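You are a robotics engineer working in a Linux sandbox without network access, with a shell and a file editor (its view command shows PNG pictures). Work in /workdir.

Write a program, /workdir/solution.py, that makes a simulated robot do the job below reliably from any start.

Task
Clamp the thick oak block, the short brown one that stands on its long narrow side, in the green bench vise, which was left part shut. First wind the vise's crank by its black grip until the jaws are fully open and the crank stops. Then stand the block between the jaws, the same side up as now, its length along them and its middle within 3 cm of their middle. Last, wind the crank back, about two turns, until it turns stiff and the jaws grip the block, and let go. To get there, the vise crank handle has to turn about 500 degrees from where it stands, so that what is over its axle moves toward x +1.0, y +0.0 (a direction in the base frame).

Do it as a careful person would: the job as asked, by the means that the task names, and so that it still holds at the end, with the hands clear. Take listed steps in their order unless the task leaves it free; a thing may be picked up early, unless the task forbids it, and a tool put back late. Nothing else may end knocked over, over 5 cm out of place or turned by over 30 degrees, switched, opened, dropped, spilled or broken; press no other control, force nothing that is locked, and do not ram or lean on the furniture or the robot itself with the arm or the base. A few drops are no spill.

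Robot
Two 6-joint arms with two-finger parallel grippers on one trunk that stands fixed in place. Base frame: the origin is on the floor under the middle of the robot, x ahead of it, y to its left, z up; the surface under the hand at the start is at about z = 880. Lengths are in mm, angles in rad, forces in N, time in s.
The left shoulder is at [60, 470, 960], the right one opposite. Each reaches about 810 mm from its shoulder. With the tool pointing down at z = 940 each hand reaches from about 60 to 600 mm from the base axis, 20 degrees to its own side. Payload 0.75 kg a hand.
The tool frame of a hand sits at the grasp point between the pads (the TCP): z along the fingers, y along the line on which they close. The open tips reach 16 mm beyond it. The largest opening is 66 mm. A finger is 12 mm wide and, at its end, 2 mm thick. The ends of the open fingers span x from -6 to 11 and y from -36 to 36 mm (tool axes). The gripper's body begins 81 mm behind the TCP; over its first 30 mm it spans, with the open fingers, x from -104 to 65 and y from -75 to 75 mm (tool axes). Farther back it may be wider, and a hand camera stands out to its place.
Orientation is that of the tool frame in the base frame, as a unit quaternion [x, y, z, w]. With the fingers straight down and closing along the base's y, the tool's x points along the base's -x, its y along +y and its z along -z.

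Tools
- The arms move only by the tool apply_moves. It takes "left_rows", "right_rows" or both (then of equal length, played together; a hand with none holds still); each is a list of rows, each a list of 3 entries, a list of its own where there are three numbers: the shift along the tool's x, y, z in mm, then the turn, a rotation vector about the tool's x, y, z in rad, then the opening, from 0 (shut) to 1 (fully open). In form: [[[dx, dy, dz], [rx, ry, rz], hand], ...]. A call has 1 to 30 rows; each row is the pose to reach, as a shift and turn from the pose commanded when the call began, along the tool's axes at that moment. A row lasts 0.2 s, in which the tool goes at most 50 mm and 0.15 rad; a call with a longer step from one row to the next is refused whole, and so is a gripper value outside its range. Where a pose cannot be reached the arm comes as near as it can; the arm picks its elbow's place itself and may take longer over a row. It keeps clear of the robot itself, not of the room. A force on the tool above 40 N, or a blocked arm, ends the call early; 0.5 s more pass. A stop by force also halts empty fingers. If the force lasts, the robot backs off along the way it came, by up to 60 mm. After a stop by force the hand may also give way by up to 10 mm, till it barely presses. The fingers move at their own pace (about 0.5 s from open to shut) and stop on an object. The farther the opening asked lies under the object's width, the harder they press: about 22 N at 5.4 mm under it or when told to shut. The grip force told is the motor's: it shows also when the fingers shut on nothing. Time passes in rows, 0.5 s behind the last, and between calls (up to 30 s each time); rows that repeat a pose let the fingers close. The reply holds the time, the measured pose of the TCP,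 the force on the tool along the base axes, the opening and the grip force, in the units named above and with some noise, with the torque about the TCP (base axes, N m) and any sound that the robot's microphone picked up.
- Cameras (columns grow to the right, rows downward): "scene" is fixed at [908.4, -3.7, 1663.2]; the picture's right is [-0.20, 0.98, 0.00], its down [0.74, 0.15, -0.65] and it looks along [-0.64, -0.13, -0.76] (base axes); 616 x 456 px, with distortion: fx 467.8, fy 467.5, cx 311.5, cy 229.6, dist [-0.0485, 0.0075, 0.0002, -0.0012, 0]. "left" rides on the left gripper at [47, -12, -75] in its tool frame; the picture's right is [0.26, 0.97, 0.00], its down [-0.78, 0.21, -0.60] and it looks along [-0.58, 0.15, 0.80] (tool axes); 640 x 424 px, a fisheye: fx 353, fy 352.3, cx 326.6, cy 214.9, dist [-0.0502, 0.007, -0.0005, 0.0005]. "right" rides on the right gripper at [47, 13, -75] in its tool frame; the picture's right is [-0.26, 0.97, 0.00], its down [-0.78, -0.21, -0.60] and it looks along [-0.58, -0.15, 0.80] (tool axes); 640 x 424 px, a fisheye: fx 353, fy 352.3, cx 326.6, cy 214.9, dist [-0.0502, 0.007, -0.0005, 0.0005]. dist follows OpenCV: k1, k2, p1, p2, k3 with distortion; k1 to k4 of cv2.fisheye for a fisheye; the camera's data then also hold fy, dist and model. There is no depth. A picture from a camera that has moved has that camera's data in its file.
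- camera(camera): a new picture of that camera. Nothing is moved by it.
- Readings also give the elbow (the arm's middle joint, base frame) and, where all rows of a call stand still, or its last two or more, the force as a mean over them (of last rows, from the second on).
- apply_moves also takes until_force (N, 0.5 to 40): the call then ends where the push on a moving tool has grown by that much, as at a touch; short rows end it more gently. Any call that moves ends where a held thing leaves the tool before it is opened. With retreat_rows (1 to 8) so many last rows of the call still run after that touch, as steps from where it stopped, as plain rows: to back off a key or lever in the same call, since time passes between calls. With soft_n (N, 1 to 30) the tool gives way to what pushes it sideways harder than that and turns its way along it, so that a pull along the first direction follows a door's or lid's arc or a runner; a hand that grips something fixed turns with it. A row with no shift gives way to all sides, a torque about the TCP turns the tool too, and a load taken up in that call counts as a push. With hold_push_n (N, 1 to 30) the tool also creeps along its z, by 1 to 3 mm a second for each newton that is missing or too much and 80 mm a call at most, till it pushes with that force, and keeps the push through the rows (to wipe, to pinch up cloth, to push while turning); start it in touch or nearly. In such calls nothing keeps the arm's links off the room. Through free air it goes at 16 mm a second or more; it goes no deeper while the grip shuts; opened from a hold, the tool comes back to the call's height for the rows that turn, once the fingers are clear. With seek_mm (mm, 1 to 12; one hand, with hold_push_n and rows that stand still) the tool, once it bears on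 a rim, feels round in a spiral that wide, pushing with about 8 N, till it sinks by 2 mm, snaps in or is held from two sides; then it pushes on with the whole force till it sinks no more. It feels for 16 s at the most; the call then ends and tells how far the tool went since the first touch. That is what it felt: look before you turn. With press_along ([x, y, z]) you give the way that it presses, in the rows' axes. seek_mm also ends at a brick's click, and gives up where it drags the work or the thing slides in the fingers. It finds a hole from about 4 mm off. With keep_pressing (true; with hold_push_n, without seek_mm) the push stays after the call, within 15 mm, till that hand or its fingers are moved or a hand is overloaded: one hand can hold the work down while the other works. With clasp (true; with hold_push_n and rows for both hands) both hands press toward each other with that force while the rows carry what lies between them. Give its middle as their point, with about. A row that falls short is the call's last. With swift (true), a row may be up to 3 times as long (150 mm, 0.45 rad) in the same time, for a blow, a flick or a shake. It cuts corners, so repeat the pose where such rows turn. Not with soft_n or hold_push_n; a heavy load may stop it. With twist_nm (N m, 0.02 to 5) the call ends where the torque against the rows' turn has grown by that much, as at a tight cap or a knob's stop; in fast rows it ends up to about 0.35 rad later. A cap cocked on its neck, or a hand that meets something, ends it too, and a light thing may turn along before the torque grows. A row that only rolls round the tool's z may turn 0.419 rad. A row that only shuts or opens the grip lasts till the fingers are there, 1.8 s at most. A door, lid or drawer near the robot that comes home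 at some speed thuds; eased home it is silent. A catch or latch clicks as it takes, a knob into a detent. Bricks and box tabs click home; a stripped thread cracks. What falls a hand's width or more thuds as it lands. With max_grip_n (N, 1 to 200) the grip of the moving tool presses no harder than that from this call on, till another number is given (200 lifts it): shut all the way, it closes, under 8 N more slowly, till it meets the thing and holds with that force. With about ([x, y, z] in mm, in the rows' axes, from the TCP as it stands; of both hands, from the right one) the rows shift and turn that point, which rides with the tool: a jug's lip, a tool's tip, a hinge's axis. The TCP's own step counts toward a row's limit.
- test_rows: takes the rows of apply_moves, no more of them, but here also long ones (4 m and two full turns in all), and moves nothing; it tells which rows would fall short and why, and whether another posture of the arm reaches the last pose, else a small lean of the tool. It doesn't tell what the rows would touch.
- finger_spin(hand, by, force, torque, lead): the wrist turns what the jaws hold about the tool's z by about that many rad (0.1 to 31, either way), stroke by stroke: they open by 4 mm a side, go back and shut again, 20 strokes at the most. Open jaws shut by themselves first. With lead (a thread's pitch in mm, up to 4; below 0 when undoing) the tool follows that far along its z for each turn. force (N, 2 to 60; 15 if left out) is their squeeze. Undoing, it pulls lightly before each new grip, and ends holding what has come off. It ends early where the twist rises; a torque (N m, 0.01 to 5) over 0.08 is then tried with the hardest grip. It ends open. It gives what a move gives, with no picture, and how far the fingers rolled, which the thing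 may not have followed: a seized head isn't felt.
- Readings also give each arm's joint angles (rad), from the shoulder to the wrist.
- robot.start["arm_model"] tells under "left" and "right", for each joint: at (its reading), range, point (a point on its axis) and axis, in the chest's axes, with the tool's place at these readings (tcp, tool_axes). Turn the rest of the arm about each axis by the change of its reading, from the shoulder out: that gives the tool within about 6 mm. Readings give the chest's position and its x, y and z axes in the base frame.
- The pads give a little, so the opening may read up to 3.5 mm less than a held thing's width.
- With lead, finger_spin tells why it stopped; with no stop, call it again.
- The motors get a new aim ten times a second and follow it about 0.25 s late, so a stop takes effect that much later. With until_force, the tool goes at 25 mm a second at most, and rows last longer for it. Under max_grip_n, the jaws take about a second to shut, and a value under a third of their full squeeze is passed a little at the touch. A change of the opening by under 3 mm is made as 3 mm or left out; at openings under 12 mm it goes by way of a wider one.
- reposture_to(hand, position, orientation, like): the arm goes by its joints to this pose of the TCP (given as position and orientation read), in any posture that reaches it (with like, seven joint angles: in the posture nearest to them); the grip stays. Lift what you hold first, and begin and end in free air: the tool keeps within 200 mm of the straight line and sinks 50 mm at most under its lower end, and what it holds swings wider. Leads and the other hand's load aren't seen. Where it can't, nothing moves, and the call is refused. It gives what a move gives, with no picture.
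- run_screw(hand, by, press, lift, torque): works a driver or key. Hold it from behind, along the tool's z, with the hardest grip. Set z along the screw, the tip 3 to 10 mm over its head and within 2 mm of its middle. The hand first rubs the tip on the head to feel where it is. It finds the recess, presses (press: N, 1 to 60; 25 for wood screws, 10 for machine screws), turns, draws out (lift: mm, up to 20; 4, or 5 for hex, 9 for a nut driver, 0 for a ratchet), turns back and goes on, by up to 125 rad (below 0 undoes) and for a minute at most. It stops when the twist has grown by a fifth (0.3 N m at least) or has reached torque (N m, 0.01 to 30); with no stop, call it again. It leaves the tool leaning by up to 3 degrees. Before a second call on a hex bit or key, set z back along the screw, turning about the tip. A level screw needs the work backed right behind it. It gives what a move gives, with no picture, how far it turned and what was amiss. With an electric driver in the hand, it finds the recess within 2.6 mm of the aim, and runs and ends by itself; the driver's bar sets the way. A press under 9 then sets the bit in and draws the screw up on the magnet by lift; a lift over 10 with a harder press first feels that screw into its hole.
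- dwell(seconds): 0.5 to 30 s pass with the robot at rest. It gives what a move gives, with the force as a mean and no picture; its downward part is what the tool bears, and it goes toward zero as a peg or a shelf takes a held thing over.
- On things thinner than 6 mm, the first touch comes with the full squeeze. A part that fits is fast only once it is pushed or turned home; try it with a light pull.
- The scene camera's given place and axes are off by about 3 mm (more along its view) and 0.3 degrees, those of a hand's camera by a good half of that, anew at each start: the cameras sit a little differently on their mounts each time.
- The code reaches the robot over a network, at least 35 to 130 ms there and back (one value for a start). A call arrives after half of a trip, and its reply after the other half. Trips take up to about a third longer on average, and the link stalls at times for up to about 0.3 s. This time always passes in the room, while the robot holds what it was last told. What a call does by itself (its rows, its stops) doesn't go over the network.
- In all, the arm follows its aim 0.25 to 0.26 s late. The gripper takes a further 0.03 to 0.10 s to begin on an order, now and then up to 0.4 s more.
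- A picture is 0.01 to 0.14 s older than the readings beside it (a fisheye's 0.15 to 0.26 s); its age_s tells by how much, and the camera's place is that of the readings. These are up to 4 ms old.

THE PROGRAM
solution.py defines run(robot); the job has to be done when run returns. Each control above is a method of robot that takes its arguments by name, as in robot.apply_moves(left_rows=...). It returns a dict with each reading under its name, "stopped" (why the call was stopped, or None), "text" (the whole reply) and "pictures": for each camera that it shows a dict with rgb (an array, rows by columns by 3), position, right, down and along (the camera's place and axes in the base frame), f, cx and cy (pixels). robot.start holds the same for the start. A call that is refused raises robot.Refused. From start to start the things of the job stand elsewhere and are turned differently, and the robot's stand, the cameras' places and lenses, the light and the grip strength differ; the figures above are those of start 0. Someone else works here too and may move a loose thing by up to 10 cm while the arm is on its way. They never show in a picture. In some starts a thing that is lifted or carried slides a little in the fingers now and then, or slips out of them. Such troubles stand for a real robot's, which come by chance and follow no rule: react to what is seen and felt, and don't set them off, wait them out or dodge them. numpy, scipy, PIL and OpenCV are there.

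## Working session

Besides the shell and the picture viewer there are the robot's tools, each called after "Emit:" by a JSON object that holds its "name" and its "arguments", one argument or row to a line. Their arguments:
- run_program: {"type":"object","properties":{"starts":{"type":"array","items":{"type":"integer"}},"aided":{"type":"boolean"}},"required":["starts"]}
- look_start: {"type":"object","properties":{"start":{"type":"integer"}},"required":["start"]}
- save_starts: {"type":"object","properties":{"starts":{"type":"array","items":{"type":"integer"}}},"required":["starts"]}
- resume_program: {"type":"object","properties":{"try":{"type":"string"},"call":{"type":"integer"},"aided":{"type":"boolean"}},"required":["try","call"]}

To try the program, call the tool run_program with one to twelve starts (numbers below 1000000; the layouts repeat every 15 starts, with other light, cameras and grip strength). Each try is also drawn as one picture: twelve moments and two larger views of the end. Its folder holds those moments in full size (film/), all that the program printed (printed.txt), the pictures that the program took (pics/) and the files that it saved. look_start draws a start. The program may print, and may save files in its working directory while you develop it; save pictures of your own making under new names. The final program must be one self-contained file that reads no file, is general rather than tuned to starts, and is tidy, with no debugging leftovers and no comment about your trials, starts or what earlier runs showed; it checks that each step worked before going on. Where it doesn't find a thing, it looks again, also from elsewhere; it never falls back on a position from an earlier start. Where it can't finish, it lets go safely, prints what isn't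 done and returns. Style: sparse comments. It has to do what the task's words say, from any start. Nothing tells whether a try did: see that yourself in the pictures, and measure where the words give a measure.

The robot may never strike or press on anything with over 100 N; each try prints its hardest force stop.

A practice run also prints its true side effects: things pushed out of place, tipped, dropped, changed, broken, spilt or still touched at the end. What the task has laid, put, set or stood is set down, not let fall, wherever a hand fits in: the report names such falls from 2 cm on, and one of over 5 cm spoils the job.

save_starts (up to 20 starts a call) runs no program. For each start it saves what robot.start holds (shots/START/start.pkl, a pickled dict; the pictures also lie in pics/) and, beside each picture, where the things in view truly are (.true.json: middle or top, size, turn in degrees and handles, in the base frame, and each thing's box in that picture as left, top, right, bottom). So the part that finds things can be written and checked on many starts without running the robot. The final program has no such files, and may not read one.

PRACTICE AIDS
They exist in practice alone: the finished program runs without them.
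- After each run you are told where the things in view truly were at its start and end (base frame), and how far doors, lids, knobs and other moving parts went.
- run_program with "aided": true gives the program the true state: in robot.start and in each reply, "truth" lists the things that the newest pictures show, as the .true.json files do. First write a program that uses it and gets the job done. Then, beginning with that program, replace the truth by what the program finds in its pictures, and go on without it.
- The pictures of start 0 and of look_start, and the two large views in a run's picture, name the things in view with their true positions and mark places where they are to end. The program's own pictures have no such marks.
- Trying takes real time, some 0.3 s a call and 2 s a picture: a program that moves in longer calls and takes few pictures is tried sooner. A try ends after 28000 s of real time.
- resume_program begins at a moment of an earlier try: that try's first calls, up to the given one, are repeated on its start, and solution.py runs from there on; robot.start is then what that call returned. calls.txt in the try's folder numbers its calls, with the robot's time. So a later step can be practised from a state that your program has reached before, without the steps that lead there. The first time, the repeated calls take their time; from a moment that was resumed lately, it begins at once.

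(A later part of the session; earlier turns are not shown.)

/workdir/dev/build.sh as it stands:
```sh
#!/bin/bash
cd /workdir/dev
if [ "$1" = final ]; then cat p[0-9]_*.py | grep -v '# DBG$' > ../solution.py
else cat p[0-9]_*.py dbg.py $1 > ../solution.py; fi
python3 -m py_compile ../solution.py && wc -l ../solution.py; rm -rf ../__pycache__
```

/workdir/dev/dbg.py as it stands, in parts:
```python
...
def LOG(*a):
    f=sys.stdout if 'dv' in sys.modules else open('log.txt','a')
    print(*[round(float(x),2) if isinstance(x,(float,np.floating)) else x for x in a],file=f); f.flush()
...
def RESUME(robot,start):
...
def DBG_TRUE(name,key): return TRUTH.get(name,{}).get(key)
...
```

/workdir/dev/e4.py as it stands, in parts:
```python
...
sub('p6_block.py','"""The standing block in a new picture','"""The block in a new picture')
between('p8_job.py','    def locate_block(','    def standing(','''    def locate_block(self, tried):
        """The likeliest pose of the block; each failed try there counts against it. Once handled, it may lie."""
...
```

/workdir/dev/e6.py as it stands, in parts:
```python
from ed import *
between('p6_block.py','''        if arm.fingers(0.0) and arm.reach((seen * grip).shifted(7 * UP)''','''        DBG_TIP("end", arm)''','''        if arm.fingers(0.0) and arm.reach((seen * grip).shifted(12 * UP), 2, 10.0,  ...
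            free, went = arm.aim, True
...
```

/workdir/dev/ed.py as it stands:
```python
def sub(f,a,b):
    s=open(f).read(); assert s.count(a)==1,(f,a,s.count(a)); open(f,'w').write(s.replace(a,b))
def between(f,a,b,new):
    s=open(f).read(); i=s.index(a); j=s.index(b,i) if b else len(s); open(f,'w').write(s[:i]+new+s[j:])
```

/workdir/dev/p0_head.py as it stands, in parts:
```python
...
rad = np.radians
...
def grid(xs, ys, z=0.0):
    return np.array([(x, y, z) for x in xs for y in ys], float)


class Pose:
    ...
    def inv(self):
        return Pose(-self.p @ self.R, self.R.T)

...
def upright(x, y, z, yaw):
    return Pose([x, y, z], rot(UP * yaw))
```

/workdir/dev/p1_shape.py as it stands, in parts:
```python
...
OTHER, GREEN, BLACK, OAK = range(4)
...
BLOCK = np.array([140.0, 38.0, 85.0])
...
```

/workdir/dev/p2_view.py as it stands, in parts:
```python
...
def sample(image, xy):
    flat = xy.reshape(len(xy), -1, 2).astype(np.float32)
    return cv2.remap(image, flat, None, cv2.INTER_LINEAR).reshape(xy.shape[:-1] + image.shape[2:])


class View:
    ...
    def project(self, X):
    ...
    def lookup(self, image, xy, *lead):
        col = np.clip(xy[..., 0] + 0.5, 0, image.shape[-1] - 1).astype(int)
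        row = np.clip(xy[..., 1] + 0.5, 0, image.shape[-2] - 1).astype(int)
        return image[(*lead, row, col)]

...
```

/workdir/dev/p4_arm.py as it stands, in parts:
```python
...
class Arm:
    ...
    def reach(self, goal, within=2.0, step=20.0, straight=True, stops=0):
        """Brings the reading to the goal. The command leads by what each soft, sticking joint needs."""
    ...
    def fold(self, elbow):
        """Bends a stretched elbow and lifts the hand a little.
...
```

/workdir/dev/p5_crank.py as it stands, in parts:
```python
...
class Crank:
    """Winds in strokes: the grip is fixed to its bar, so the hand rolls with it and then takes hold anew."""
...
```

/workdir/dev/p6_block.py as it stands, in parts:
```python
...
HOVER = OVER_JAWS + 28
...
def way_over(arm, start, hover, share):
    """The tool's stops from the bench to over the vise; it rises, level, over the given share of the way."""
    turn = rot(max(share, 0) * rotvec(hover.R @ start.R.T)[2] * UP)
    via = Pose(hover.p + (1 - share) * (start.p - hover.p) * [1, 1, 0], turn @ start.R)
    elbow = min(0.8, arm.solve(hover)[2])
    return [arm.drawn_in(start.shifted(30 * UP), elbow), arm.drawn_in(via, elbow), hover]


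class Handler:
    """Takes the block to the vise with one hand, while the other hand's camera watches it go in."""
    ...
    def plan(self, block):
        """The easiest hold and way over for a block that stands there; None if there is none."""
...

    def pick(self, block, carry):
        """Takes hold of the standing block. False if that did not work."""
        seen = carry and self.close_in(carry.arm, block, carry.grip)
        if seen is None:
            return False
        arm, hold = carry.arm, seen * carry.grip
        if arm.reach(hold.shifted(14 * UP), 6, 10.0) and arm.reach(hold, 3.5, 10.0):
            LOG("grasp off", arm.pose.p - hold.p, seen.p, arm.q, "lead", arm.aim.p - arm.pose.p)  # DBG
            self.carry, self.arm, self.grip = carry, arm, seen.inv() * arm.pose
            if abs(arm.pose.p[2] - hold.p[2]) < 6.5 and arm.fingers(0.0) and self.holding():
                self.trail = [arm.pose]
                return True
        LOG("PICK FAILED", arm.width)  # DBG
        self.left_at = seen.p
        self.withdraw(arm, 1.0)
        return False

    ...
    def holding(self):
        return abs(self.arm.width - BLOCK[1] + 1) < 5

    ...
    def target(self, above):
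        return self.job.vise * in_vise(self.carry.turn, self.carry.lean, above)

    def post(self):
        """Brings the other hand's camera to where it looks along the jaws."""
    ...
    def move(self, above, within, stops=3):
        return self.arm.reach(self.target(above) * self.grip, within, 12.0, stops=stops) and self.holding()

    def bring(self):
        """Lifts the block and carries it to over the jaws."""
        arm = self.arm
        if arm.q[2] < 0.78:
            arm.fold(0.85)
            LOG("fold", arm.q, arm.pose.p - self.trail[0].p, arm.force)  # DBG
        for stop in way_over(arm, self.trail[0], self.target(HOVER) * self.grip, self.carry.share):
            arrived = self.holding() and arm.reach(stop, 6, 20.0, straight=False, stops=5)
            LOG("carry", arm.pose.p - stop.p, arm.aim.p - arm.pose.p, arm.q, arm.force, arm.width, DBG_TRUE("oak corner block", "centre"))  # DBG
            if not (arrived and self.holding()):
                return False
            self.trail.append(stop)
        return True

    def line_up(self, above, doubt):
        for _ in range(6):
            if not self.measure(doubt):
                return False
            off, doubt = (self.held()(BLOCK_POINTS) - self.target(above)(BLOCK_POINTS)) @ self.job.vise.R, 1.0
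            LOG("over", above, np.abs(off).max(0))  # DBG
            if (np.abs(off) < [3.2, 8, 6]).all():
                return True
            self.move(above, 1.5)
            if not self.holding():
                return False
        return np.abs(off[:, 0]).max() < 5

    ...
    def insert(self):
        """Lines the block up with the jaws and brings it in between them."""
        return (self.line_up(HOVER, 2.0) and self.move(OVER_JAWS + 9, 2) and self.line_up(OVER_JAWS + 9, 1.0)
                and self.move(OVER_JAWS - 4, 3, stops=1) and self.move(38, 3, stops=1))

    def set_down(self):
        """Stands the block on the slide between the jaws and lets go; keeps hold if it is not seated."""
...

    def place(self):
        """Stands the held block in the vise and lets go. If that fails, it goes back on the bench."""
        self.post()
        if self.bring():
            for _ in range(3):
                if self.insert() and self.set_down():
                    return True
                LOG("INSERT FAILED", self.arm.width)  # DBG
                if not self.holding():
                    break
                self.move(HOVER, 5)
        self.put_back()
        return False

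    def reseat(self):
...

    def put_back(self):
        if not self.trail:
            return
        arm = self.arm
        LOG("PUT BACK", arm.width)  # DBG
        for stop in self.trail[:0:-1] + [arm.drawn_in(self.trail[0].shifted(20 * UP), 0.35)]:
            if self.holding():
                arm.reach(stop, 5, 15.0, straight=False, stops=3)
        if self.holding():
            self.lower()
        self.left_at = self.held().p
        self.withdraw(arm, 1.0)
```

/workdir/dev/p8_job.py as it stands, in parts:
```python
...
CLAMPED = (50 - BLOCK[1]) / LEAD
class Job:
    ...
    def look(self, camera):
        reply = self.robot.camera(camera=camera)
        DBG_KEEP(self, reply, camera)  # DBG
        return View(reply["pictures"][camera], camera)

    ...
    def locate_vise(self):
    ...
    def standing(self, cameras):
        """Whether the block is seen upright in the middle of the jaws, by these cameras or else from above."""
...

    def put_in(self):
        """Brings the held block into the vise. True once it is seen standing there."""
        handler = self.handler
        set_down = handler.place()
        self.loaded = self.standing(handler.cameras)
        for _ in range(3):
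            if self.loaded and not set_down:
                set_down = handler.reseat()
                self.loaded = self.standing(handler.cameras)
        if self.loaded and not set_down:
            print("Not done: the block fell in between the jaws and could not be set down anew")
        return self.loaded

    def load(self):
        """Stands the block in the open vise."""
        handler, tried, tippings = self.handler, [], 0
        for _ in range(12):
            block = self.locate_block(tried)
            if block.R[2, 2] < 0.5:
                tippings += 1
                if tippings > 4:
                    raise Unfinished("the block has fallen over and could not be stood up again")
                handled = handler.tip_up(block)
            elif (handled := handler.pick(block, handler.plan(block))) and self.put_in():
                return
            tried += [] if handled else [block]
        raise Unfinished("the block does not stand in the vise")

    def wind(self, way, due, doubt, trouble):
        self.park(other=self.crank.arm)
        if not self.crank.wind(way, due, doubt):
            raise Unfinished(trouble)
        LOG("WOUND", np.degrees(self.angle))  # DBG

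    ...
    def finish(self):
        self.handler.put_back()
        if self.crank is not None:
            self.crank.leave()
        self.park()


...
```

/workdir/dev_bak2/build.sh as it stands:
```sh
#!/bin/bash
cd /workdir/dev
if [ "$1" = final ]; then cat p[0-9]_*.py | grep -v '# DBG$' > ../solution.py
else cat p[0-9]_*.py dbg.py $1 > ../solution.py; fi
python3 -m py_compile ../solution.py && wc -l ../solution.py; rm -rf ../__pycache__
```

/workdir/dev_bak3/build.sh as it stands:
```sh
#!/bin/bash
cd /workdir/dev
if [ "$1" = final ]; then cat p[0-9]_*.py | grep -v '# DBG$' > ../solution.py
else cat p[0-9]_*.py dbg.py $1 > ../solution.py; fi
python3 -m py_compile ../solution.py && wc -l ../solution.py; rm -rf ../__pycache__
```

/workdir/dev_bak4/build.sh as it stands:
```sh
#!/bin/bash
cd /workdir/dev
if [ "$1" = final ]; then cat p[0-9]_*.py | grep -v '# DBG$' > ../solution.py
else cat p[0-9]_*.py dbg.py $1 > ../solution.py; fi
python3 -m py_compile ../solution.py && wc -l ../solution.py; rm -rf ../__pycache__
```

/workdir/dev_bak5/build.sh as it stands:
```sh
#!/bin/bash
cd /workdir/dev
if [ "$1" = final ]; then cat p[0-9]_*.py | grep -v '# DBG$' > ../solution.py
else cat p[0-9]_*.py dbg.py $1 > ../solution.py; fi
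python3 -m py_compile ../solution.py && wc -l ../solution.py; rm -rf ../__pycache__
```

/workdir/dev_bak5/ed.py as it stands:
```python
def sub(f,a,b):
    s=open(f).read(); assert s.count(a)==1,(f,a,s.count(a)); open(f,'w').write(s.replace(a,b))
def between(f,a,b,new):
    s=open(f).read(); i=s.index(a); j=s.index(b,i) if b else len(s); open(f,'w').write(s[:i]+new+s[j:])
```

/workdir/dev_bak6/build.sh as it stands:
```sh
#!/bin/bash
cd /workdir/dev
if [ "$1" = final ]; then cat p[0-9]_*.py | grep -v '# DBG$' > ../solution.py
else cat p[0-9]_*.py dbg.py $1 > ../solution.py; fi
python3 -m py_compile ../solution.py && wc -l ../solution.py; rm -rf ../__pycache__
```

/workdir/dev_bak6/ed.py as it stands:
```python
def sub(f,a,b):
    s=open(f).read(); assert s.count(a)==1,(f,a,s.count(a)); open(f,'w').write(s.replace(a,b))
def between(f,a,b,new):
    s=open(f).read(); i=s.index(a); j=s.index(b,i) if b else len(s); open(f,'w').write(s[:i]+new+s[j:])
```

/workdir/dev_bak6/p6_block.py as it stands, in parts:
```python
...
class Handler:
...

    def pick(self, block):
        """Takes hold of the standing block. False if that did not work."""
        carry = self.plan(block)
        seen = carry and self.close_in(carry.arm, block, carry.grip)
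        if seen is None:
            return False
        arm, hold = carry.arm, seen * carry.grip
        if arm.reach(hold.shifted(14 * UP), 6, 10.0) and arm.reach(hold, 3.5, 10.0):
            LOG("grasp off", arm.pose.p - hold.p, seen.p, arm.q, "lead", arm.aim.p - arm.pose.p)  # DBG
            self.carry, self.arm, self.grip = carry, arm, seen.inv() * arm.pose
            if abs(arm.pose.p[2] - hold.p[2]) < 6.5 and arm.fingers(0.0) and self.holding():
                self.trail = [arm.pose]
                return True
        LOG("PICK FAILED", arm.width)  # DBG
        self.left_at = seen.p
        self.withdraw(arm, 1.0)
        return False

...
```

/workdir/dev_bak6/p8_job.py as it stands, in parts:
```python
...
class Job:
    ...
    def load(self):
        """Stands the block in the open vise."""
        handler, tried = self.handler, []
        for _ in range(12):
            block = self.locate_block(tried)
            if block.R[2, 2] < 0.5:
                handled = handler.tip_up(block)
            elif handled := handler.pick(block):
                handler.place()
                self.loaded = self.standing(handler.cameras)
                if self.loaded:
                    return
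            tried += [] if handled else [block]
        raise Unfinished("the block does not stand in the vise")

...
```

Emit:
{"name": "resume_program", "arguments": {
  "try": "016_start48",
  "call": 113,
  "aided": true
}}

```text
start 48: the program ran to its end; ended at 207 s after 3 calls; force stops 0; side effects: vise block is still touched; picture: runs/044_start48/film.png
truly, at the start (base frame, mm): vise crank handle middle [358.0, -159.0, 925.0], turned to 500.0 degrees (shut 0.0, open 2880.0); oak corner block middle [517.0, -362.0, 922.0], turned 0.0 degrees; vise jaws top [370.0, -303.0, 960.0], turned 180.0 degrees; vise sliding jaw middle [370.0, -275.0, 960.0], slid to 8.3 (shut 0.0, open 48.0); wood glue bottle middle [370.0, -770.0, 962.0], turned 160.0 degrees; cedar shim middle [670.0, -460.0, 883.0], turned -2.0 degrees; cedar shim middle [670.0, -510.0, 883.0], turned 3.0 degrees
truly, at the end (base frame, mm): vise crank handle middle [370.0, -151.0, 959.0], turned to 0.0 degrees (shut 0.0, open 2880.0); oak corner block middle [519.0, -363.0, 958.0], turned 0.0 degrees; vise sliding jaw middle [370.0, -267.0, 960.0], slid to 0.0 (shut 0.0, open 48.0); cedar shim middle [670.0, -460.0, 883.0], turned -2.0 degrees; cedar shim middle [670.0, -510.0, 883.0], turned 3.0 degrees; countertop sample middle [650.0, -680.0, 940.0], turned 180.0 degrees; wood glue bottle middle [370.0, -770.0, 962.0], turned 160.0 degrees
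truly, parts that move: vise crank handle turns from 0 (shut) to 2880 (open) degrees: 500 at the start, -0 to 500 on the way, 0 at the end; vise sliding jaw slides from 0 (shut) to 48 (open) mm: 8.3 at the start, 0 to 8.3 on the way, 0 at the end
```

Emit:
{"name": "resume_program", "arguments": {
  "try": "033_start70",
  "call": 102,
  "aided": true
}}

```text
start 70: the program ran to its end; ended at 201 s after 3 calls; force stops 0; side effects: vise block is still touched; picture: runs/045_start70/film.png
truly, at the start (base frame, mm): vise crank handle middle [408.0, -9.0, 925.0], turned to 500.0 degrees (shut 0.0, open 2880.0); oak corner block middle [663.0, -176.0, 922.0], turned 0.0 degrees; vise jaws top [420.0, -153.0, 960.0], turned 180.0 degrees; vise sliding jaw middle [420.0, -125.0, 960.0], slid to 8.3 (shut 0.0, open 48.0)
truly, at the end (base frame, mm): vise crank handle middle [420.0, -1.0, 959.0], turned to 0.0 degrees (shut 0.0, open 2880.0); oak corner block middle [665.0, -176.0, 950.0], turned 0.0 degrees; vise jaws top [420.0, -145.0, 960.0], turned 180.0 degrees; cedar shim middle [720.0, -310.0, 883.0], turned -2.0 degrees; cedar shim middle [720.0, -360.0, 883.0], turned 3.0 degrees; vise sliding jaw middle [420.0, -117.0, 960.0], slid to 0.0 (shut 0.0, open 48.0); countertop sample middle [700.0, -530.0, 940.0], turned 180.0 degrees
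truly, parts that move: vise crank handle turns from 0 (shut) to 2880 (open) degrees: 500 at the start, -0 to 500 on the way, 0 at the end; vise sliding jaw slides from 0 (shut) to 48 (open) mm: 8.3 at the start, 0 to 8.3 on the way, 0 at the end
```

Emit:
{"name": "resume_program", "arguments": {
  "try": "033_start74",
  "call": 106,
  "aided": true
}}

```text
start 74: the program ran to its end; ended at 198 s after 3 calls; force stops 0; side effects: vise block is still touched; picture: runs/046_start74/film.png
truly, at the start (base frame, mm): vise crank handle middle [366.0, 211.0, 925.0], turned to 500.0 degrees (shut 0.0, open 2880.0); oak corner block middle [668.0, 282.0, 922.0], turned 45.0 degrees; vise sliding jaw middle [456.0, 138.0, 960.0], slid to 8.3 (shut 0.0, open 48.0)
truly, at the end (base frame, mm): vise crank handle middle [368.0, 225.0, 959.0], turned to 1.6 degrees (shut 0.0, open 2880.0); oak corner block middle [645.0, 295.0, 956.0], turned 44.0 degrees; cedar shim middle [799.0, 219.0, 883.0], turned 43.0 degrees; cedar shim middle [834.0, 184.0, 883.0], turned 48.0 degrees; vise sliding jaw middle [450.0, 144.0, 960.0], slid to 0.0 (shut 0.0, open 48.0); wood glue bottle middle [806.0, -212.0, 962.0], turned -155.0 degrees; countertop sample middle [940.0, 49.0, 940.0], turned -135.0 degrees
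truly, parts that move: vise crank handle turns from 0 (shut) to 2880 (open) degrees: 500 at the start, -0 to 500 on the way, 1.6 at the end; vise sliding jaw slides from 0 (shut) to 48 (open) mm: 8.3 at the start, 0 to 8.3 on the way, 0 at the end
```

```bash
cd /workdir/dev; cat > t36.py <<'EOF'
from dv import *
ims=[]
for d,side in (('042_start69','right'),('041_start69','right'),('044_start48','right'),('045_start70','right'),('046_start74','left'),('043_start44','left')):
    H=pickle.load(open(f'../runs/{d}/hold.pkl','rb')); st=H['start']
    pose=Pose(st[side+'_position'],Rotation.from_quat(st[side+'_orientation']).as_matrix())
    v=View(H[side]['pictures'][side],side); im=v.rgb.copy(); mount=pose.inv()*v.pose
    z=np.arange(-45,19.0)
    for x,c in((-6,(255,0,0)),(2.5,(0,255,0)),(8,(0,255,255))):
        P=np.column_stack([0*z+x,0*z-np.sign(mount.p[1])*19,z]); xy=v.project(pose(P))
        for p in xy[::3]: cv2.circle(im,tuple(p.round().astype(int)),1,c,-1)
        if x==8: print(d,np.round(sample(v.tone,xy[None])[0].mean(1)).astype(int)[::2])
    ims.append(im[60:424,80:560,::-1])
cv2.imwrite('/workdir/pics/m.png',np.vstack([np.hstack(ims[:3]),np.hstack(ims[3:])]))
EOF
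OMP_NUM_THREADS=1 python3 t36.py
```

```text
042_start69 [110 111 112 112 111 108 106 105 103  97  94  87  81  73  75 207 214 217 216 211 210 211 210 209 207 204 205 206 207 210 210 212]
041_start69 [108 111 110 110 110 108 107 104  98  96  90  85  83  76  76  78  87 111 131 129 128 125 126 123 120 116 113 138 204 208 211 212]
044_start48 [ 96  95  94  96  95  93  90  88  84  83  81  81  78  76  81  86  80 101 163 169 174 174 175 177 178 180 180 180 180 177 177 177]
045_start70 [ 91  94  92  91  89  93  89  86  85  84 190 188 186 190 203 206 208 204 194 187 183 179 179 181 179 180 180 179 179 181 183 188]
046_start74 [ 99 159 167 165 166 163 161 159 158 159 155 150 150 151 150 149 145 144 143 140 138 138 136 135 135 133 134 135 132 130 130 131]
043_start44 [ 87  88  88  89  85  88  85  86  84  84  81  81  77  98 146 169 170 169 167 167 166 166 167 165 164 164 163 160 159 156 154 151]
```

View /workdir/pics/m.png

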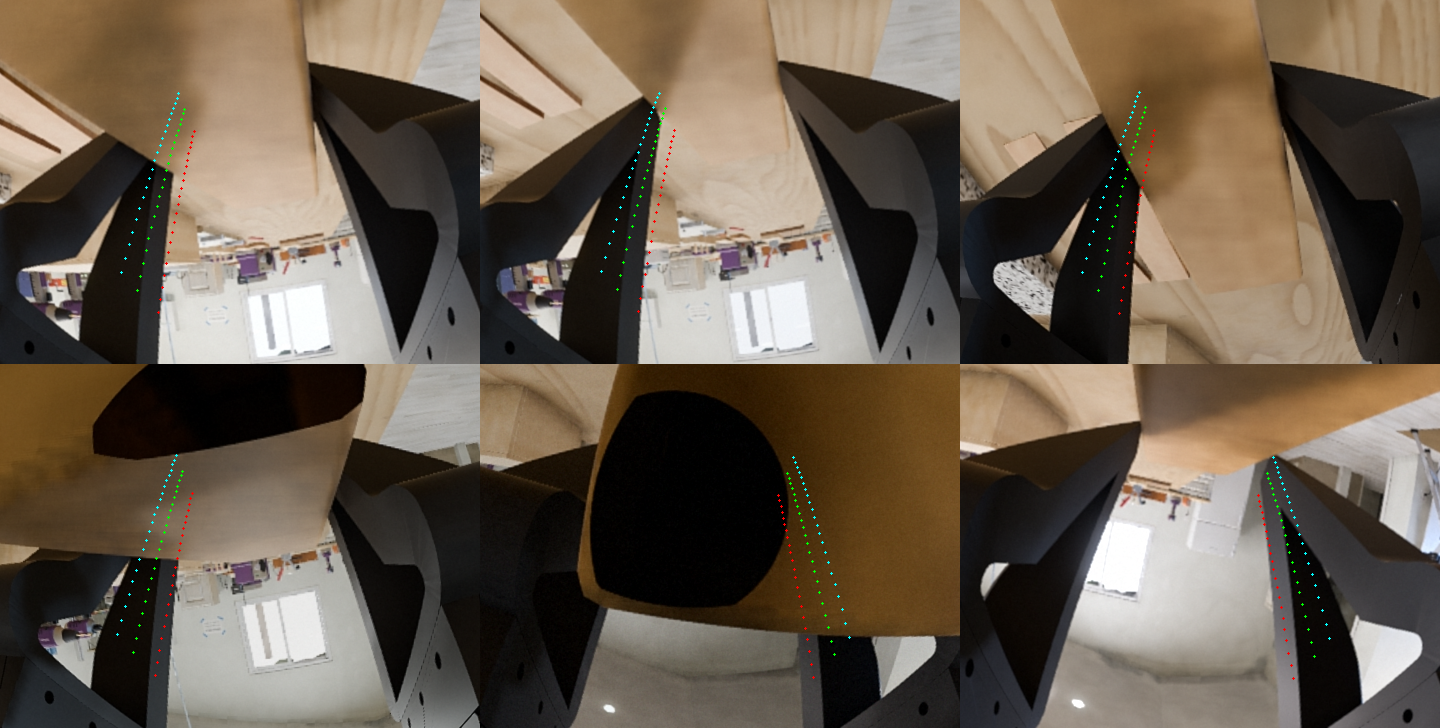

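```bash
cd /workdir/dev; cat > t37.py <<'EOF'
from dv import *
for d,side in (('042_start69','right'),('041_start69','right'),('044_start48','right'),('045_start70','right'),('046_start74','left'),('043_start44','left')):
    H=pickle.load(open(f'../runs/{d}/hold.pkl','rb')); st=H['start']
    pose=Pose(st[side+'_position'],Rotation.from_quat(st[side+'_orientation']).as_matrix())
    v=View(H[side]['pictures'][side],side); mount=pose.inv()*v.pose
    z=np.arange(-30,17.0,2)
    print(d, 'age',H[side]['pictures'][side].get('age_s'))
    for x in (2.5,5,8):
        P=np.column_stack([0*z+x,0*z-np.sign(mount.p[1])*19,z]); xy=v.project(pose(P))
        print('  ',x,np.round(9*v.lookup(v.colour[...,OAK],xy)).astype(int))
    print('   rgb',[tuple(int(c) for c in v.rgb[int(p[1]),int(p[0])]) for p in xy[::4]])
EOF
OMP_NUM_THREADS=1 python3 t37.py
```

```text
042_start69 age 0.242
   2.5 [0 0 0 3 4 5 6 5 3 9 9 9 9 9 9 9 9 9 9 9 9 9 9 9]
   5 [3 3 5 4 4 4 4 2 9 9 9 9 9 9 9 9 9 9 9 9 9 9 9 9]
   8 [1 0 0 0 0 0 0 9 9 9 9 9 9 9 9 9 9 9 9 9 9 9 9 9]
   rgb [(21, 15, 10), (6, 4, 1), (134, 105, 72), (130, 101, 67), (127, 99, 68), (124, 96, 66)]
041_start69 age 0.228
   2.5 [0 0 0 0 0 0 1 3 4 6 7 9 9 9 9 9 9 9 9 9 9 9 9 9]
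   5 [0 1 1 0 0 0 2 3 3 5 8 8 9 9 9 9 9 8 7 6 9 9 9 9]
   8 [0 0 0 0 0 0 0 0 0 0 4 8 8 8 8 8 7 5 4 6 9 9 9 9]
   rgb [(18, 12, 8), (7, 5, 4), (1, 1, 0), (34, 27, 24), (31, 24, 18), (91, 69, 46)]
044_start48 age 0.242
   2.5 [0 0 0 0 0 0 0 0 0 0 9 9 9 9 9 9 9 9 9 9 9 9 9 9]
   5 [0 0 0 0 0 0 0 0 0 0 9 9 9 9 9 9 9 9 9 9 9 9 9 9]
   8 [0 0 0 0 0 0 0 0 0 0 9 9 9 9 9 9 9 9 9 9 9 9 9 9]
   rgb [(7, 6, 5), (6, 5, 4), (8, 6, 5), (94, 66, 33), (101, 72, 36), (105, 74, 38)]
045_start70 age 0.182
   2.5 [0 0 0 0 0 9 9 9 9 9 9 9 9 9 9 9 9 9 9 9 9 9 9 9]
   5 [0 0 0 0 9 9 9 9 9 9 9 9 9 9 9 9 9 9 9 9 9 9 9 9]
   8 [0 0 9 9 9 9 9 9 9 9 9 9 9 9 9 9 9 9 9 9 9 9 9 9]
   rgb [(10, 7, 4), (95, 75, 53), (117, 99, 78), (92, 73, 54), (85, 70, 51), (83, 68, 50)]
046_start74 age 0.213
   2.5 [9 9 9 9 9 9 9 9 9 9 9 9 9 9 9 9 9 9 9 9 9 9 9 9]
   5 [9 9 9 9 9 9 9 9 9 9 9 9 9 9 9 9 9 9 9 9 9 9 9 9]
   8 [9 9 9 9 9 9 9 9 9 9 9 9 9 9 9 9 9 9 9 9 9 9 9 9]
   rgb [(88, 57, 19), (81, 52, 16), (75, 47, 12), (68, 41, 8), (62, 37, 7), (59, 35, 5)]
043_start44 age 0.209
   2.5 [0 0 0 0 0 0 0 0 0 0 0 0 0 0 0 0 0 0 0 0 0 0 0 0]
   5 [0 0 0 0 0 0 0 0 0 0 0 0 0 0 0 0 0 0 0 0 1 0 1 1]
   8 [0 0 0 0 0 0 0 0 0 0 0 0 0 0 0 0 1 1 2 1 2 1 2 2]
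   rgb [(7, 5, 5), (4, 4, 2), (64, 59, 60), (60, 56, 55), (60, 54, 54), (56, 51, 51)]
```

```bash
cd /workdir/dev; cp -r /workdir/dev /workdir/dev_bak7; cat > /tmp/e.py <<'EOF'
import sys; sys.path.insert(0,'/workdir/dev')
from ed import *
f='p6_block.py'
between(f,'    def bring(self):','    def line_up(', '''    def bite(self):
        """The share of the farther finger's end that the block covers in the holding hand's picture."""
        view = self.job.look(self.arm.side)
        view.pose = self.arm.mount
        pad = [(8, -np.sign(view.pose.p[1]) * BLOCK[1] / 2, z) for z in range(-12, 17)]
        warmth = cv2.blur(view.rgb[..., 0].astype(np.float32) - view.rgb[..., 2], (3, 3))
        wood = np.median(view.lookup(warmth, view.project(grid((11, 14), range(-12, 13, 4), 22))))
        LOG("bite", wood, np.mean(view.lookup(warmth, view.project(pad)) > wood / 2), view.lookup(warmth, view.project(pad))[::2].round())  # DBG
        return np.mean(view.lookup(warmth, view.project(pad)) > wood / 2)

    def bring(self):
        """Lifts the block and carries it to over the jaws. False if it slides toward the fingertips or out."""
        arm, bite = self.arm, self.bite()
        if arm.q[2] < 0.78:
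            arm.fold(0.85)
            LOG("fold", arm.q, arm.pose.p - self.trail[0].p, arm.force)  # DBG
        for stop in way_over(arm, self.trail[0], self.target(HOVER) * self.grip, self.carry.share):
            arrived = self.holding() and arm.reach(stop, 6, 20.0, straight=False, stops=5)
            LOG("carry", arm.pose.p - stop.p, arm.aim.p - arm.pose.p, arm.q, arm.force, arm.width, DBG_TRUE("oak corner block", "centre"))  # DBG
            if not (arrived and self.holding() and self.bite() >= bite / 2):
                return False
            self.trail.append(stop)
        return True

''')
between(f,'    def place(self):','    def put_back(', '''    def place(self):
        """Stands the held block in the vise and lets go. If that fails, it goes back on the bench."""
        self.post()
        if self.bring():
            for _ in range(3):
                if self.insert() and self.set_down():
                    return
                LOG("INSERT FAILED", self.arm.width)  # DBG
                if not self.holding():
                    break
                self.move(HOVER, 5)
        self.put_back()

''')
sub(f,'''    def pick(self, block, carry):
        """Takes hold of the standing block. False if that did not work."""
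''','''    def pick(self, block):
        """Takes hold of the standing block. False if that did not work."""
        carry = self.plan(block)
''')
f='p8_job.py'
between(f,'    def put_in(self):','    def load(','')
sub(f,'''            elif (handled := handler.pick(block, handler.plan(block))) and self.put_in():
                return
''','''            elif handled := handler.pick(block):
                handler.place()
                self.loaded = self.standing(handler.cameras)
                if self.loaded:
                    return
''')
EOF
python3 /tmp/e.py; cat > t38.py <<'EOF'
from dv import *
class A: pass
for d,side in (('042_start69','right'),('041_start69','right'),('044_start48','right'),('045_start70','right'),('046_start74','left'),('043_start44','left')):
    H=pickle.load(open(f'../runs/{d}/hold.pkl','rb')); st=H['start']
    pose=Pose(st[side+'_position'],Rotation.from_quat(st[side+'_orientation']).as_matrix())
    v=View(H[side]['pictures'][side],side); mount=pose.inv()*v.pose
    job=A(); job.look=lambda c:v
    h=Handler(job); h.arm=A(); h.arm.side=side; h.arm.mount=mount
    print(d,end=' '); h.bite()
EOF
OMP_NUM_THREADS=1 python3 t38.py; cat x10.py; sed -n 100,116p ../runs/033_start69/calls.txt; sed -n 60,70p ../runs/033_start69/log.txt | cut -c1-200;  sed -n 84,103p ../runs/016_start44/calls.txt; ls ../shots
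```

```text
042_start69 bite 59.28 1.0 [64. 64. 62. 62. 61. 61. 60. 60. 56. 56. 57. 58. 58. 61. 62.]
041_start69 bite 58.83 0.24 [ 4.  6.  8. 10. 11. 12. 12. 12. 11.  9. 14. 51. 65. 65. 66.]
044_start48 bite 73.44 0.93 [ 6. 48. 58. 62. 62. 63. 64. 64. 66. 66. 65. 66. 66. 67. 67.]
045_start70 bite 2.72 1.0 [37. 35. 35. 37. 38. 36. 34. 34. 33. 34. 34. 33. 34. 35. 38.]
046_start74 bite 0.22 1.0 [60. 59. 60. 60. 59. 57. 58. 56. 55. 55. 56. 54. 55. 53. 54.]
043_start44 bite 73.89 0.0 [4. 4. 5. 5. 4. 5. 6. 6. 6. 7. 6. 6. 6. 6. 6.]
def run(robot):
    job = RESUME(robot, 69); SYNC(job)
    job.locate_vise(); job.angle = 0.0
    job.crank = Crank(job)
    h = job.handler
    h.carry = h.plan(upright(638, -211, 922.5, 0)); h.arm = h.carry.arm; h.left_at = job.vise.p
    h.place = lambda: False
    print(job.put_in())
    job.wind(1, CLAMPED + rad(10), rad(25), "not stiff")
    job.finish()
100 184.2 s apply_moves
101 185.2 s apply_moves
102 186.2 s apply_moves
103 187.3 s apply_moves
104 188.4 s apply_moves
105 189.3 s apply_moves
106 189.4 s camera
107 191.2 s apply_moves
108 192.4 s apply_moves
109 193.9 s apply_moves
110 199.2 s apply_moves
111 200.9 s apply_moves
112 201.8 s apply_moves
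113 205.1 s apply_moves
114 208.0 s apply_moves
115 209.0 s apply_moves
116 209.1 s camera
reposture [ 0.3 -0.1  1.8 -0.8  0.2  0.6] [ 0.3 -0.1  1.8 -0.8  0.2  0.5] None
  cand 8 scene c 1.44 m 0.46 n 51 [ 633.  -212.3  922.8] 0.47 true None
  cand 8 scene c 0.77 m 0.41 n 50 [502.3 -99.7 922.3] 10.04 true None
  cand 8 scene c 0.53 m 0.20 n 55 [ 511.9 -149.2  923.9] 95.72 true None
plan merit,side,tilt,turn,lean,share,ease,gap 0.77 right 35.0 -1.57 0 0.4 0.46 25 0.49
  block 9 right s 43.5 m 0.51 c 1.74 n 113 wood 1.00 [ 636.9 -210.9  918.5] [ 0.8  0.5 -0.4] true None None
  block 10 right s 30.8 m 0.49 c 0.54 n 84 wood 1.00 [ 636.5 -214.8  919.1] [ 0.4  0.5 -0.2] true None None
grasp off [ 0.3 -1.6  1.3] [ 636.5 -214.8  919.1] [ 0.5  0.7  1.1 -0.3  0.9  0.6] lead [ 1.6 -0.5 22.3]
post True [ 166.1  -80.9 1081.3] [ 1.6  0.4  1.1 -0.7  1.3  0.9]
carry [ 0.7 -0.3  2.6] [ 2.7 -0.1 25.8] [ 0.5  0.6  1.  -0.3  1.   0.6] [ -9.6  -4.8 -11.1] 37.7 None
carry [ 2.8 -0.1  0.3] [-4.  -2.9 22.6] [ 0.6  0.3  1.1 -0.4  1.3  0.7] [22.4 14.6  5. ] 37.7 None
84 154.2 s apply_moves
85 155.2 s apply_moves
86 157.8 s apply_moves
87 160.6 s apply_moves
88 160.7 s camera
89 169.9 s apply_moves
90 170.0 s camera
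91 173.9 s apply_moves
92 175.5 s apply_moves
93 176.5 s apply_moves
94 177.4 s apply_moves
95 177.5 s camera
96 179.5 s apply_moves
97 180.6 s apply_moves
98 182.2 s apply_moves
99 186.1 s apply_moves
100 191.1 s apply_moves
101 192.1 s apply_moves
102 193.0 s apply_moves
103 195.7 s apply_moves
0
1
10
11
12
13
14
15
16
17
18
19
2
20
21
22
23
24
25
26
27
28
29
3
30
31
32
33
34
35
36
37
38
39
4
44
5
6
69
7
8
9
```

```bash
cd /workdir/dev; cat > /tmp/e.py <<'EOF'
import sys; sys.path.insert(0,'/workdir/dev')
from ed import *
f='p6_block.py'
between(f,'        pad = [(8,','    def bring(', '''        pad = [(6, -np.sign(view.pose.p[1]) * BLOCK[1] / 2, z) for z in range(-12, 17)]
        between_tips = grid((11, 14), range(-12, 13, 4), 22)
        picture = cv2.blur(view.rgb[..., 0].astype(np.float32) - view.rgb[..., 2], (5, 5))
        redness = view.lookup(picture, view.project(np.vstack([pad, between_tips])))
        LOG("bite", redness.max(), np.mean(redness[:len(pad)] > max(redness.max() / 2, 10)), redness[:len(pad):2].round())  # DBG
        return np.mean(redness[:len(pad)] > max(redness.max() / 2, 10))

''')
EOF
python3 /tmp/e.py; OMP_NUM_THREADS=1 python3 t38.py
python3 - <<'EOF'
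import pickle,numpy as np
np.set_printoptions(precision=1,suppress=True)
for d in ('033_start69','016_start44'):
    R=pickle.load(open(f'/workdir/runs/{d}/rec.pkl','rb'))
    for r in R:
        if 174<r['clock']<210 and (d[0:3]=='016' and r['clock']<196 or d[:3]=='033' and 188<r['clock']<206): print(d,round(r['clock'],1),r['side'],r['pose'][0],r['aim'][0],r['w'],r['stopped'])
EOF
sed -n 60,66p ../runs/016_start44/log.txt | cut -c1-200
```

```text
042_start69 bite 67.16 1.0 [67. 67. 66. 65. 64. 62. 60. 60. 59. 57. 56. 56. 58. 58. 59.]
041_start69 bite 66.44 0.21 [ 6.  8.  8.  9.  9. 11. 11. 11. 11. 10. 13. 30. 58. 65. 66.]
044_start48 bite 84.12 0.9 [ 3. 41. 56. 61. 62. 63. 63. 64. 64. 66. 66. 67. 67. 66. 66.]
045_start70 bite 37.8 1.0 [36. 38. 37. 36. 36. 37. 37. 35. 35. 33. 33. 34. 33. 32. 32.]
046_start74 bite 60.24 1.0 [60. 60. 59. 58. 59. 58. 57. 57. 56. 55. 55. 55. 54. 53. 53.]
043_start44 bite 90.88 0.0 [1. 3. 3. 4. 4. 5. 5. 5. 6. 6. 6. 6. 6. 6. 6.]
033_start69 188.4 right [ 637.5 -210.3  984.2] [ 639.4 -213.  1002. ] 65.9 None
033_start69 189.3 right [ 637.2 -211.6  984.3] [ 638.7 -214.4 1009.8] 65.9 None
033_start69 191.2 right [ 637.5 -214.9  970.5] [ 638.9 -217.4  994.1] 65.9 None
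033_start69 192.4 right [ 637.1 -216.6  955.9] [ 638.7 -217.1  978.2] 65.9 None
033_start69 193.9 right [ 636.6 -215.9  956.6] [ 638.7 -217.1  978.2] 37.7 None
033_start69 199.2 left [ 166.1  -80.9 1081.3] [ 164.4  -81.7 1090. ] 65.9 None
033_start69 200.9 right [ 633.9 -217.5  979.9] [ 637.6 -217.7 1008.1] 37.7 None
033_start69 201.8 right [ 637.3 -216.2  989.2] [ 640.  -216.3 1015. ] 37.7 None
033_start69 205.1 right [ 530.7 -208.8 1122.6] [ 526.7 -211.7 1145.2] 37.7 None
016_start44 175.5 left [664.  285.3 984.3] [663.3 285.3 979. ] 66.0 None
016_start44 176.5 left [665.7 285.2 977.9] [664.8 285.1 975.9] 66.0 None
016_start44 177.4 left [665.9 284.9 981.7] [664.5 285.  979.2] 66.0 None
016_start44 179.5 left [668.5 287.2 966.6] [668.5 289.3 961.9] 66.0 None
016_start44 180.6 left [669.5 289.7 950.4] [669.8 291.3 945.6] 66.0 None
016_start44 182.2 left [669.6 290.  950.2] [669.8 291.3 945.6] 37.5 None
016_start44 186.1 right [ 413.8 -102.2 1081.7] [ 416.4 -100.9 1086.2] 66.0 None
016_start44 191.1 left [642.7 304.9 975.1] [642.2 307.6 992.9] 37.5 None
016_start44 192.1 left [648.4 302.6 986.4] [650.2 303.9 998.3] 37.5 None
016_start44 193.0 left [650.5 301.8 981.1] [652.7 302.4 987.4] 37.5 None
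016_start44 195.7 left [ 643.2  307.2 1055.2] [ 643.2  307.2 1055.2] 0.0 stopped in row 8 (left hand): the held thing left the tool; the commanded pose is now the measured one
  cand 8 scene c 2.21 m 0.51 n 63 [666.5 283.9 922.1] 45.29 true None
  cand 8 scene c 0.77 m 0.31 n 36 [ 404.2 -562.1  924.4] 118.59 true None
  cand 8 scene c 0.74 m 0.45 n 42 [522.  281.9 924.3] 45.3 true None
plan merit,side,tilt,turn,lean,share,ease,gap 0.54 left 55.0 -1.57 10 0 0.27 25 10.0
  block 9 left s 49.7 m 0.53 c 1.66 n 122 wood 1.00 [663.9 284.7 912.7] [ 0.3  2.6 46.1] true None None
  block 10 left s 27.1 m 0.40 c 0.39 n 99 wood 1.00 [669.3 288.3 915. ] [-0.6  1.9 47.7] true None None
grasp off [-0.6  0.6 -0.1] [669.3 288.3 915. ] [ 0.5  1.   0.6 -0.9  1.4  1.5] lead [ 0.3  1.6 -4.8]
```

```bash
cd /workdir/dev; cat > x12.py <<'EOF'
def run(robot):
    left = robot.start["left_width"] < 50
    start, d, block = (44, "016_start44", upright(669.3, 288.3, 915, rad(47.7))) if left else (69, "033_start69", upright(636.5, -214.8, 919.1, 0))
    job = RESUME(robot, start)
    rec = [r for r in pickle.load(open("/workdir/runs/%s/rec.pkl" % d, "rb")) if r["clock"] <= robot.start["clock"] + 0.05]
    for a in job.arms:
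        a.aim = Pose(*[r for r in rec if r["side"] == a.side][-1]["aim"])
    job.locate_vise(); job.angle = 0.0
    job.crank = Crank(job)
    h = job.handler
    h.carry = h.plan(Pose([*block.p[:2], 922.5], block.R)); h.arm = h.carry.arm
    grasp = Pose(*next(r for r in rec if r["side"] == h.arm.side and r["clock"] > 178 and r["w"] < 45)["pose"])
    h.trail, h.grip = [grasp], block.inv() * grasp
    real, post = h.bite, h.post
    def first():
        h.bite = real
        return 1.0
    h.bite, h.post = first, lambda: None
    h.place()
    h.post = post
    job.loaded = job.standing(h.cameras)
    job.load()
    job.wind(1, CLAMPED + rad(10), rad(25), "not stiff")
    job.finish()
EOF
./build.sh x12.py
```

```text
1593 ../solution.py
```

Emit:
{"name": "resume_program", "arguments": {
  "try": "033_start69",
  "call": 112,
  "aided": true
}}

```text
start 69: the program crashed; ended at 202 s after 0 calls; force stops 0; side effects: vise block is still touched; picture: runs/047_start69/film.png
truly, at the start (base frame, mm): vise crank handle middle [358.0, -59.0, 925.0], turned to 500.0 degrees (shut 0.0, open 2880.0); oak corner block middle [638.0, -211.0, 922.0], turned 0.0 degrees; vise jaws top [370.0, -203.0, 960.0], turned 180.0 degrees; vise sliding jaw middle [370.0, -175.0, 960.0], slid to 8.3 (shut 0.0, open 48.0)
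truly, at the end (base frame, mm): vise crank handle middle [370.0, -51.0, 959.0], turned to 0.0 degrees (shut 0.0, open 2880.0); oak corner block middle [638.0, -214.0, 934.0], turned 0.0 degrees; vise jaws top [370.0, -195.0, 960.0], turned 180.0 degrees; cedar shim middle [670.0, -360.0, 883.0], turned -2.0 degrees; cedar shim middle [670.0, -410.0, 883.0], turned 3.0 degrees; vise sliding jaw middle [370.0, -167.0, 960.0], slid to 0.0 (shut 0.0, open 48.0); countertop sample middle [650.0, -580.0, 940.0], turned 180.0 degrees
truly, parts that move: vise crank handle turns from 0 (shut) to 2880 (open) degrees: 500 at the start, 0 to 500 on the way, 0 at the end; vise sliding jaw slides from 0 (shut) to 48 (open) mm: 8.3 at the start, 0 to 8.3 on the way, 0 at the end
Traceback (most recent call last):
  File "solution.py", line 1576, in run
    a.aim = Pose(*[r for r in rec if r["side"] == a.side][-1]["aim"])
                  ~~~~~~~~~~~~~~~~~~~~~~~~~~~~~~~~~~~~~~~^^^^
IndexError: list index out of range
```

Emit:
{"name": "resume_program", "arguments": {
  "try": "016_start44",
  "call": 102,
  "aided": true
}}

```text
start 44: the program crashed; ended at 193 s after 0 calls; force stops 0; side effects: vise block is still touched; picture: runs/048_start44/film.png
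truly, at the start (base frame, mm): vise crank handle middle [366.0, 211.0, 925.0], turned to 500.0 degrees (shut 0.0, open 2880.0); oak corner block middle [668.0, 282.0, 922.0], turned 45.0 degrees; vise jaws top [476.0, 118.0, 960.0], turned -135.0 degrees; vise sliding jaw middle [456.0, 138.0, 960.0], slid to 8.3 (shut 0.0, open 48.0)
truly, at the end (base frame, mm): vise crank handle middle [368.0, 225.0, 959.0], turned to 1.8 degrees (shut 0.0, open 2880.0); oak corner block middle [652.0, 292.0, 930.0], turned 45.0 degrees; vise jaws top [470.0, 124.0, 960.0], turned -135.0 degrees; cedar shim middle [799.0, 219.0, 883.0], turned 43.0 degrees; cedar shim middle [834.0, 184.0, 883.0], turned 48.0 degrees; vise sliding jaw middle [450.0, 144.0, 960.0], slid to 0.0 (shut 0.0, open 48.0); countertop sample middle [940.0, 49.0, 940.0], turned -135.0 degrees; wood glue bottle middle [806.0, -212.0, 962.0], turned -155.0 degrees
truly, parts that move: vise crank handle turns from 0 (shut) to 2880 (open) degrees: 500 at the start, 1.8 to 500 on the way, 1.8 at the end; vise sliding jaw slides from 0 (shut) to 48 (open) mm: 8.3 at the start, 0 to 8.3 on the way, 0 at the end
Traceback (most recent call last):
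  File "solution.py", line 1576, in run
    a.aim = Pose(*[r for r in rec if r["side"] == a.side][-1]["aim"])
                  ~~~~~~~~~~~~~~~~~~~~~~~~~~~~~~~~~~~~~~~^^^^
IndexError: list index out of range
```

```bash
cd /workdir/dev; python3 - <<'EOF'
import pickle
for d in ('041_start69','043_start44'):
    H=pickle.load(open(f'../runs/{d}/hold.pkl','rb')); print(H['start']['clock'], [k for k in H['start']])
for d in ('033_start69','016_start44'):
    R=pickle.load(open(f'../runs/{d}/rec.pkl','rb')); print([(round(r['clock']),r['side'][0]) for r in R if r['clock']<203][-40:])
EOF
```

```text
201.8 ['stopped', 'text', 'clock', 'left_position', 'left_orientation', 'left_ft_force', 'left_torque', 'left_width', 'left_grasp_force', 'left_joint angles', 'left_elbow', 'right_position', 'right_orientation', 'right_ft_force', 'right_torque', 'right_width', 'right_grasp_force', 'right_joint angles', 'right_elbow', "right joints allow a turn about the tool's z of", 'chest position', 'chest axes', 'stops so far', 'truth', 'pictures', 'arm_model']
193.0 ['stopped', 'text', 'clock', 'left_position', 'left_orientation', 'left_ft_force', 'left_torque', 'left_width', 'left_grasp_force', 'left_joint angles', 'left_elbow', 'right_position', 'right_orientation', 'right_ft_force', 'right_torque', 'right_width', 'right_grasp_force', 'right_joint angles', 'right_elbow', "left joints allow a turn about the tool's z of", 'chest position', 'chest axes', 'truth', 'pictures', 'arm_model']
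[(134, 'l'), (136, 'l'), (138, 'l'), (139, 'l'), (141, 'l'), (142, 'l'), (143, 'l'), (144, 'l'), (145, 'l'), (146, 'l'), (147, 'l'), (148, 'l'), (149, 'l'), (150, 'l'), (151, 'l'), (152, 'l'), (153, 'l'), (154, 'l'), (155, 'l'), (156, 'l'), (158, 'l'), (159, 'l'), (162, 'l'), (164, 'l'), (167, 'l'), (172, 'l'), (180, 'r'), (183, 'r'), (184, 'r'), (185, 'r'), (186, 'r'), (187, 'r'), (188, 'r'), (189, 'r'), (191, 'r'), (192, 'r'), (194, 'r'), (199, 'l'), (201, 'r'), (202, 'r')]
[(131, 'l'), (132, 'l'), (133, 'l'), (134, 'l'), (135, 'l'), (136, 'l'), (137, 'l'), (138, 'l'), (139, 'l'), (140, 'l'), (141, 'l'), (142, 'l'), (143, 'l'), (144, 'l'), (145, 'l'), (146, 'l'), (148, 'l'), (149, 'l'), (150, 'l'), (154, 'l'), (155, 'l'), (158, 'l'), (161, 'l'), (170, 'l'), (174, 'l'), (176, 'l'), (176, 'l'), (177, 'l'), (180, 'l'), (181, 'l'), (182, 'l'), (186, 'r'), (191, 'l'), (192, 'l'), (193, 'l'), (196, 'l'), (197, 'l'), (198, 'l'), (200, 'l'), (202, 'l')]
```

```bash
cd /workdir/dev; python3 - <<'EOF'
from ed import *
sub('x12.py','    job = RESUME(robot, start)\n','    clock = robot.start["clock"]\n    job = RESUME(robot, start)\n')
sub('x12.py','<= robot.start["clock"] + 0.05','<= clock + 0.05')
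EOF
./build.sh x12.py
```

```text
1594 ../solution.py
```

Emit:
{"name": "resume_program", "arguments": {
  "try": "033_start69",
  "call": 112,
  "aided": true
}}

```text
start 69: the program crashed; ended at 238 s after 15 calls; force stops 0; side effects: none; picture: runs/049_start69/film.png
truly, at the start (base frame, mm): vise crank handle middle [358.0, -59.0, 925.0], turned to 500.0 degrees (shut 0.0, open 2880.0); oak corner block middle [638.0, -211.0, 922.0], turned 0.0 degrees; vise jaws top [370.0, -203.0, 960.0], turned 180.0 degrees; vise sliding jaw middle [370.0, -175.0, 960.0], slid to 8.3 (shut 0.0, open 48.0)
truly, at the end (base frame, mm): vise crank handle middle [370.0, -51.0, 959.0], turned to 0.0 degrees (shut 0.0, open 2880.0); oak corner block middle [623.0, -238.0, 922.0], turned 0.0 degrees; vise jaws top [370.0, -195.0, 960.0], turned 180.0 degrees; wood glue bottle middle [370.0, -670.0, 962.0], turned 160.0 degrees; vise sliding jaw middle [370.0, -167.0, 960.0], slid to 0.0 (shut 0.0, open 48.0); masking tape roll middle [310.0, -810.0, 898.0], turned 0.0 degrees
truly, parts that move: vise crank handle turns from 0 (shut) to 2880 (open) degrees: 500 at the start, 0 to 500 on the way, 0 at the end; vise sliding jaw slides from 0 (shut) to 48 (open) mm: 8.3 at the start, 0 to 8.3 on the way, 0 at the end
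Traceback (most recent call last):
  File "solution.py", line 1592, in run
    job.load()
    ~~~~~~~~^^
  File "solution.py", line 1451, in load
    block = self.locate_block(tried)
  File "solution.py", line 1433, in locate_block
    raise Unfinished("the block was not found where a hand can take it")
<run_path>.Unfinished: the block was not found where a hand can take it
```

Emit:
{"name": "resume_program", "arguments": {
  "try": "016_start44",
  "call": 102,
  "aided": true
}}

```text
start 44: the program crashed; ended at 226 s after 14 calls; force stops 0; side effects: vise block tipped; vise block on the floor; vise block was dropped, not set down; picture: runs/050_start44/film.png
truly, at the start (base frame, mm): vise crank handle middle [366.0, 211.0, 925.0], turned to 500.0 degrees (shut 0.0, open 2880.0); oak corner block middle [668.0, 282.0, 922.0], turned 45.0 degrees; vise jaws top [476.0, 118.0, 960.0], turned -135.0 degrees; vise sliding jaw middle [456.0, 138.0, 960.0], slid to 8.3 (shut 0.0, open 48.0)
truly, at the end (base frame, mm): vise crank handle middle [368.0, 225.0, 959.0], turned to 1.8 degrees (shut 0.0, open 2880.0); oak corner block middle [867.0, 536.0, 19.0], turned 20.0 degrees; vise jaws top [470.0, 124.0, 960.0], turned -135.0 degrees; vise sliding jaw middle [450.0, 144.0, 960.0], slid to 0.0 (shut 0.0, open 48.0)
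truly, parts that move: vise crank handle turns from 0 (shut) to 2880 (open) degrees: 500 at the start, 1.8 to 500 on the way, 1.8 at the end; vise sliding jaw slides from 0 (shut) to 48 (open) mm: 8.3 at the start, 0 to 8.3 on the way, 0 at the end
Traceback (most recent call last):
  File "solution.py", line 1592, in run
    job.load()
    ~~~~~~~~^^
  File "solution.py", line 1451, in load
    block = self.locate_block(tried)
  File "solution.py", line 1433, in locate_block
    raise Unfinished("the block was not found where a hand can take it")
<run_path>.Unfinished: the block was not found where a hand can take it
```

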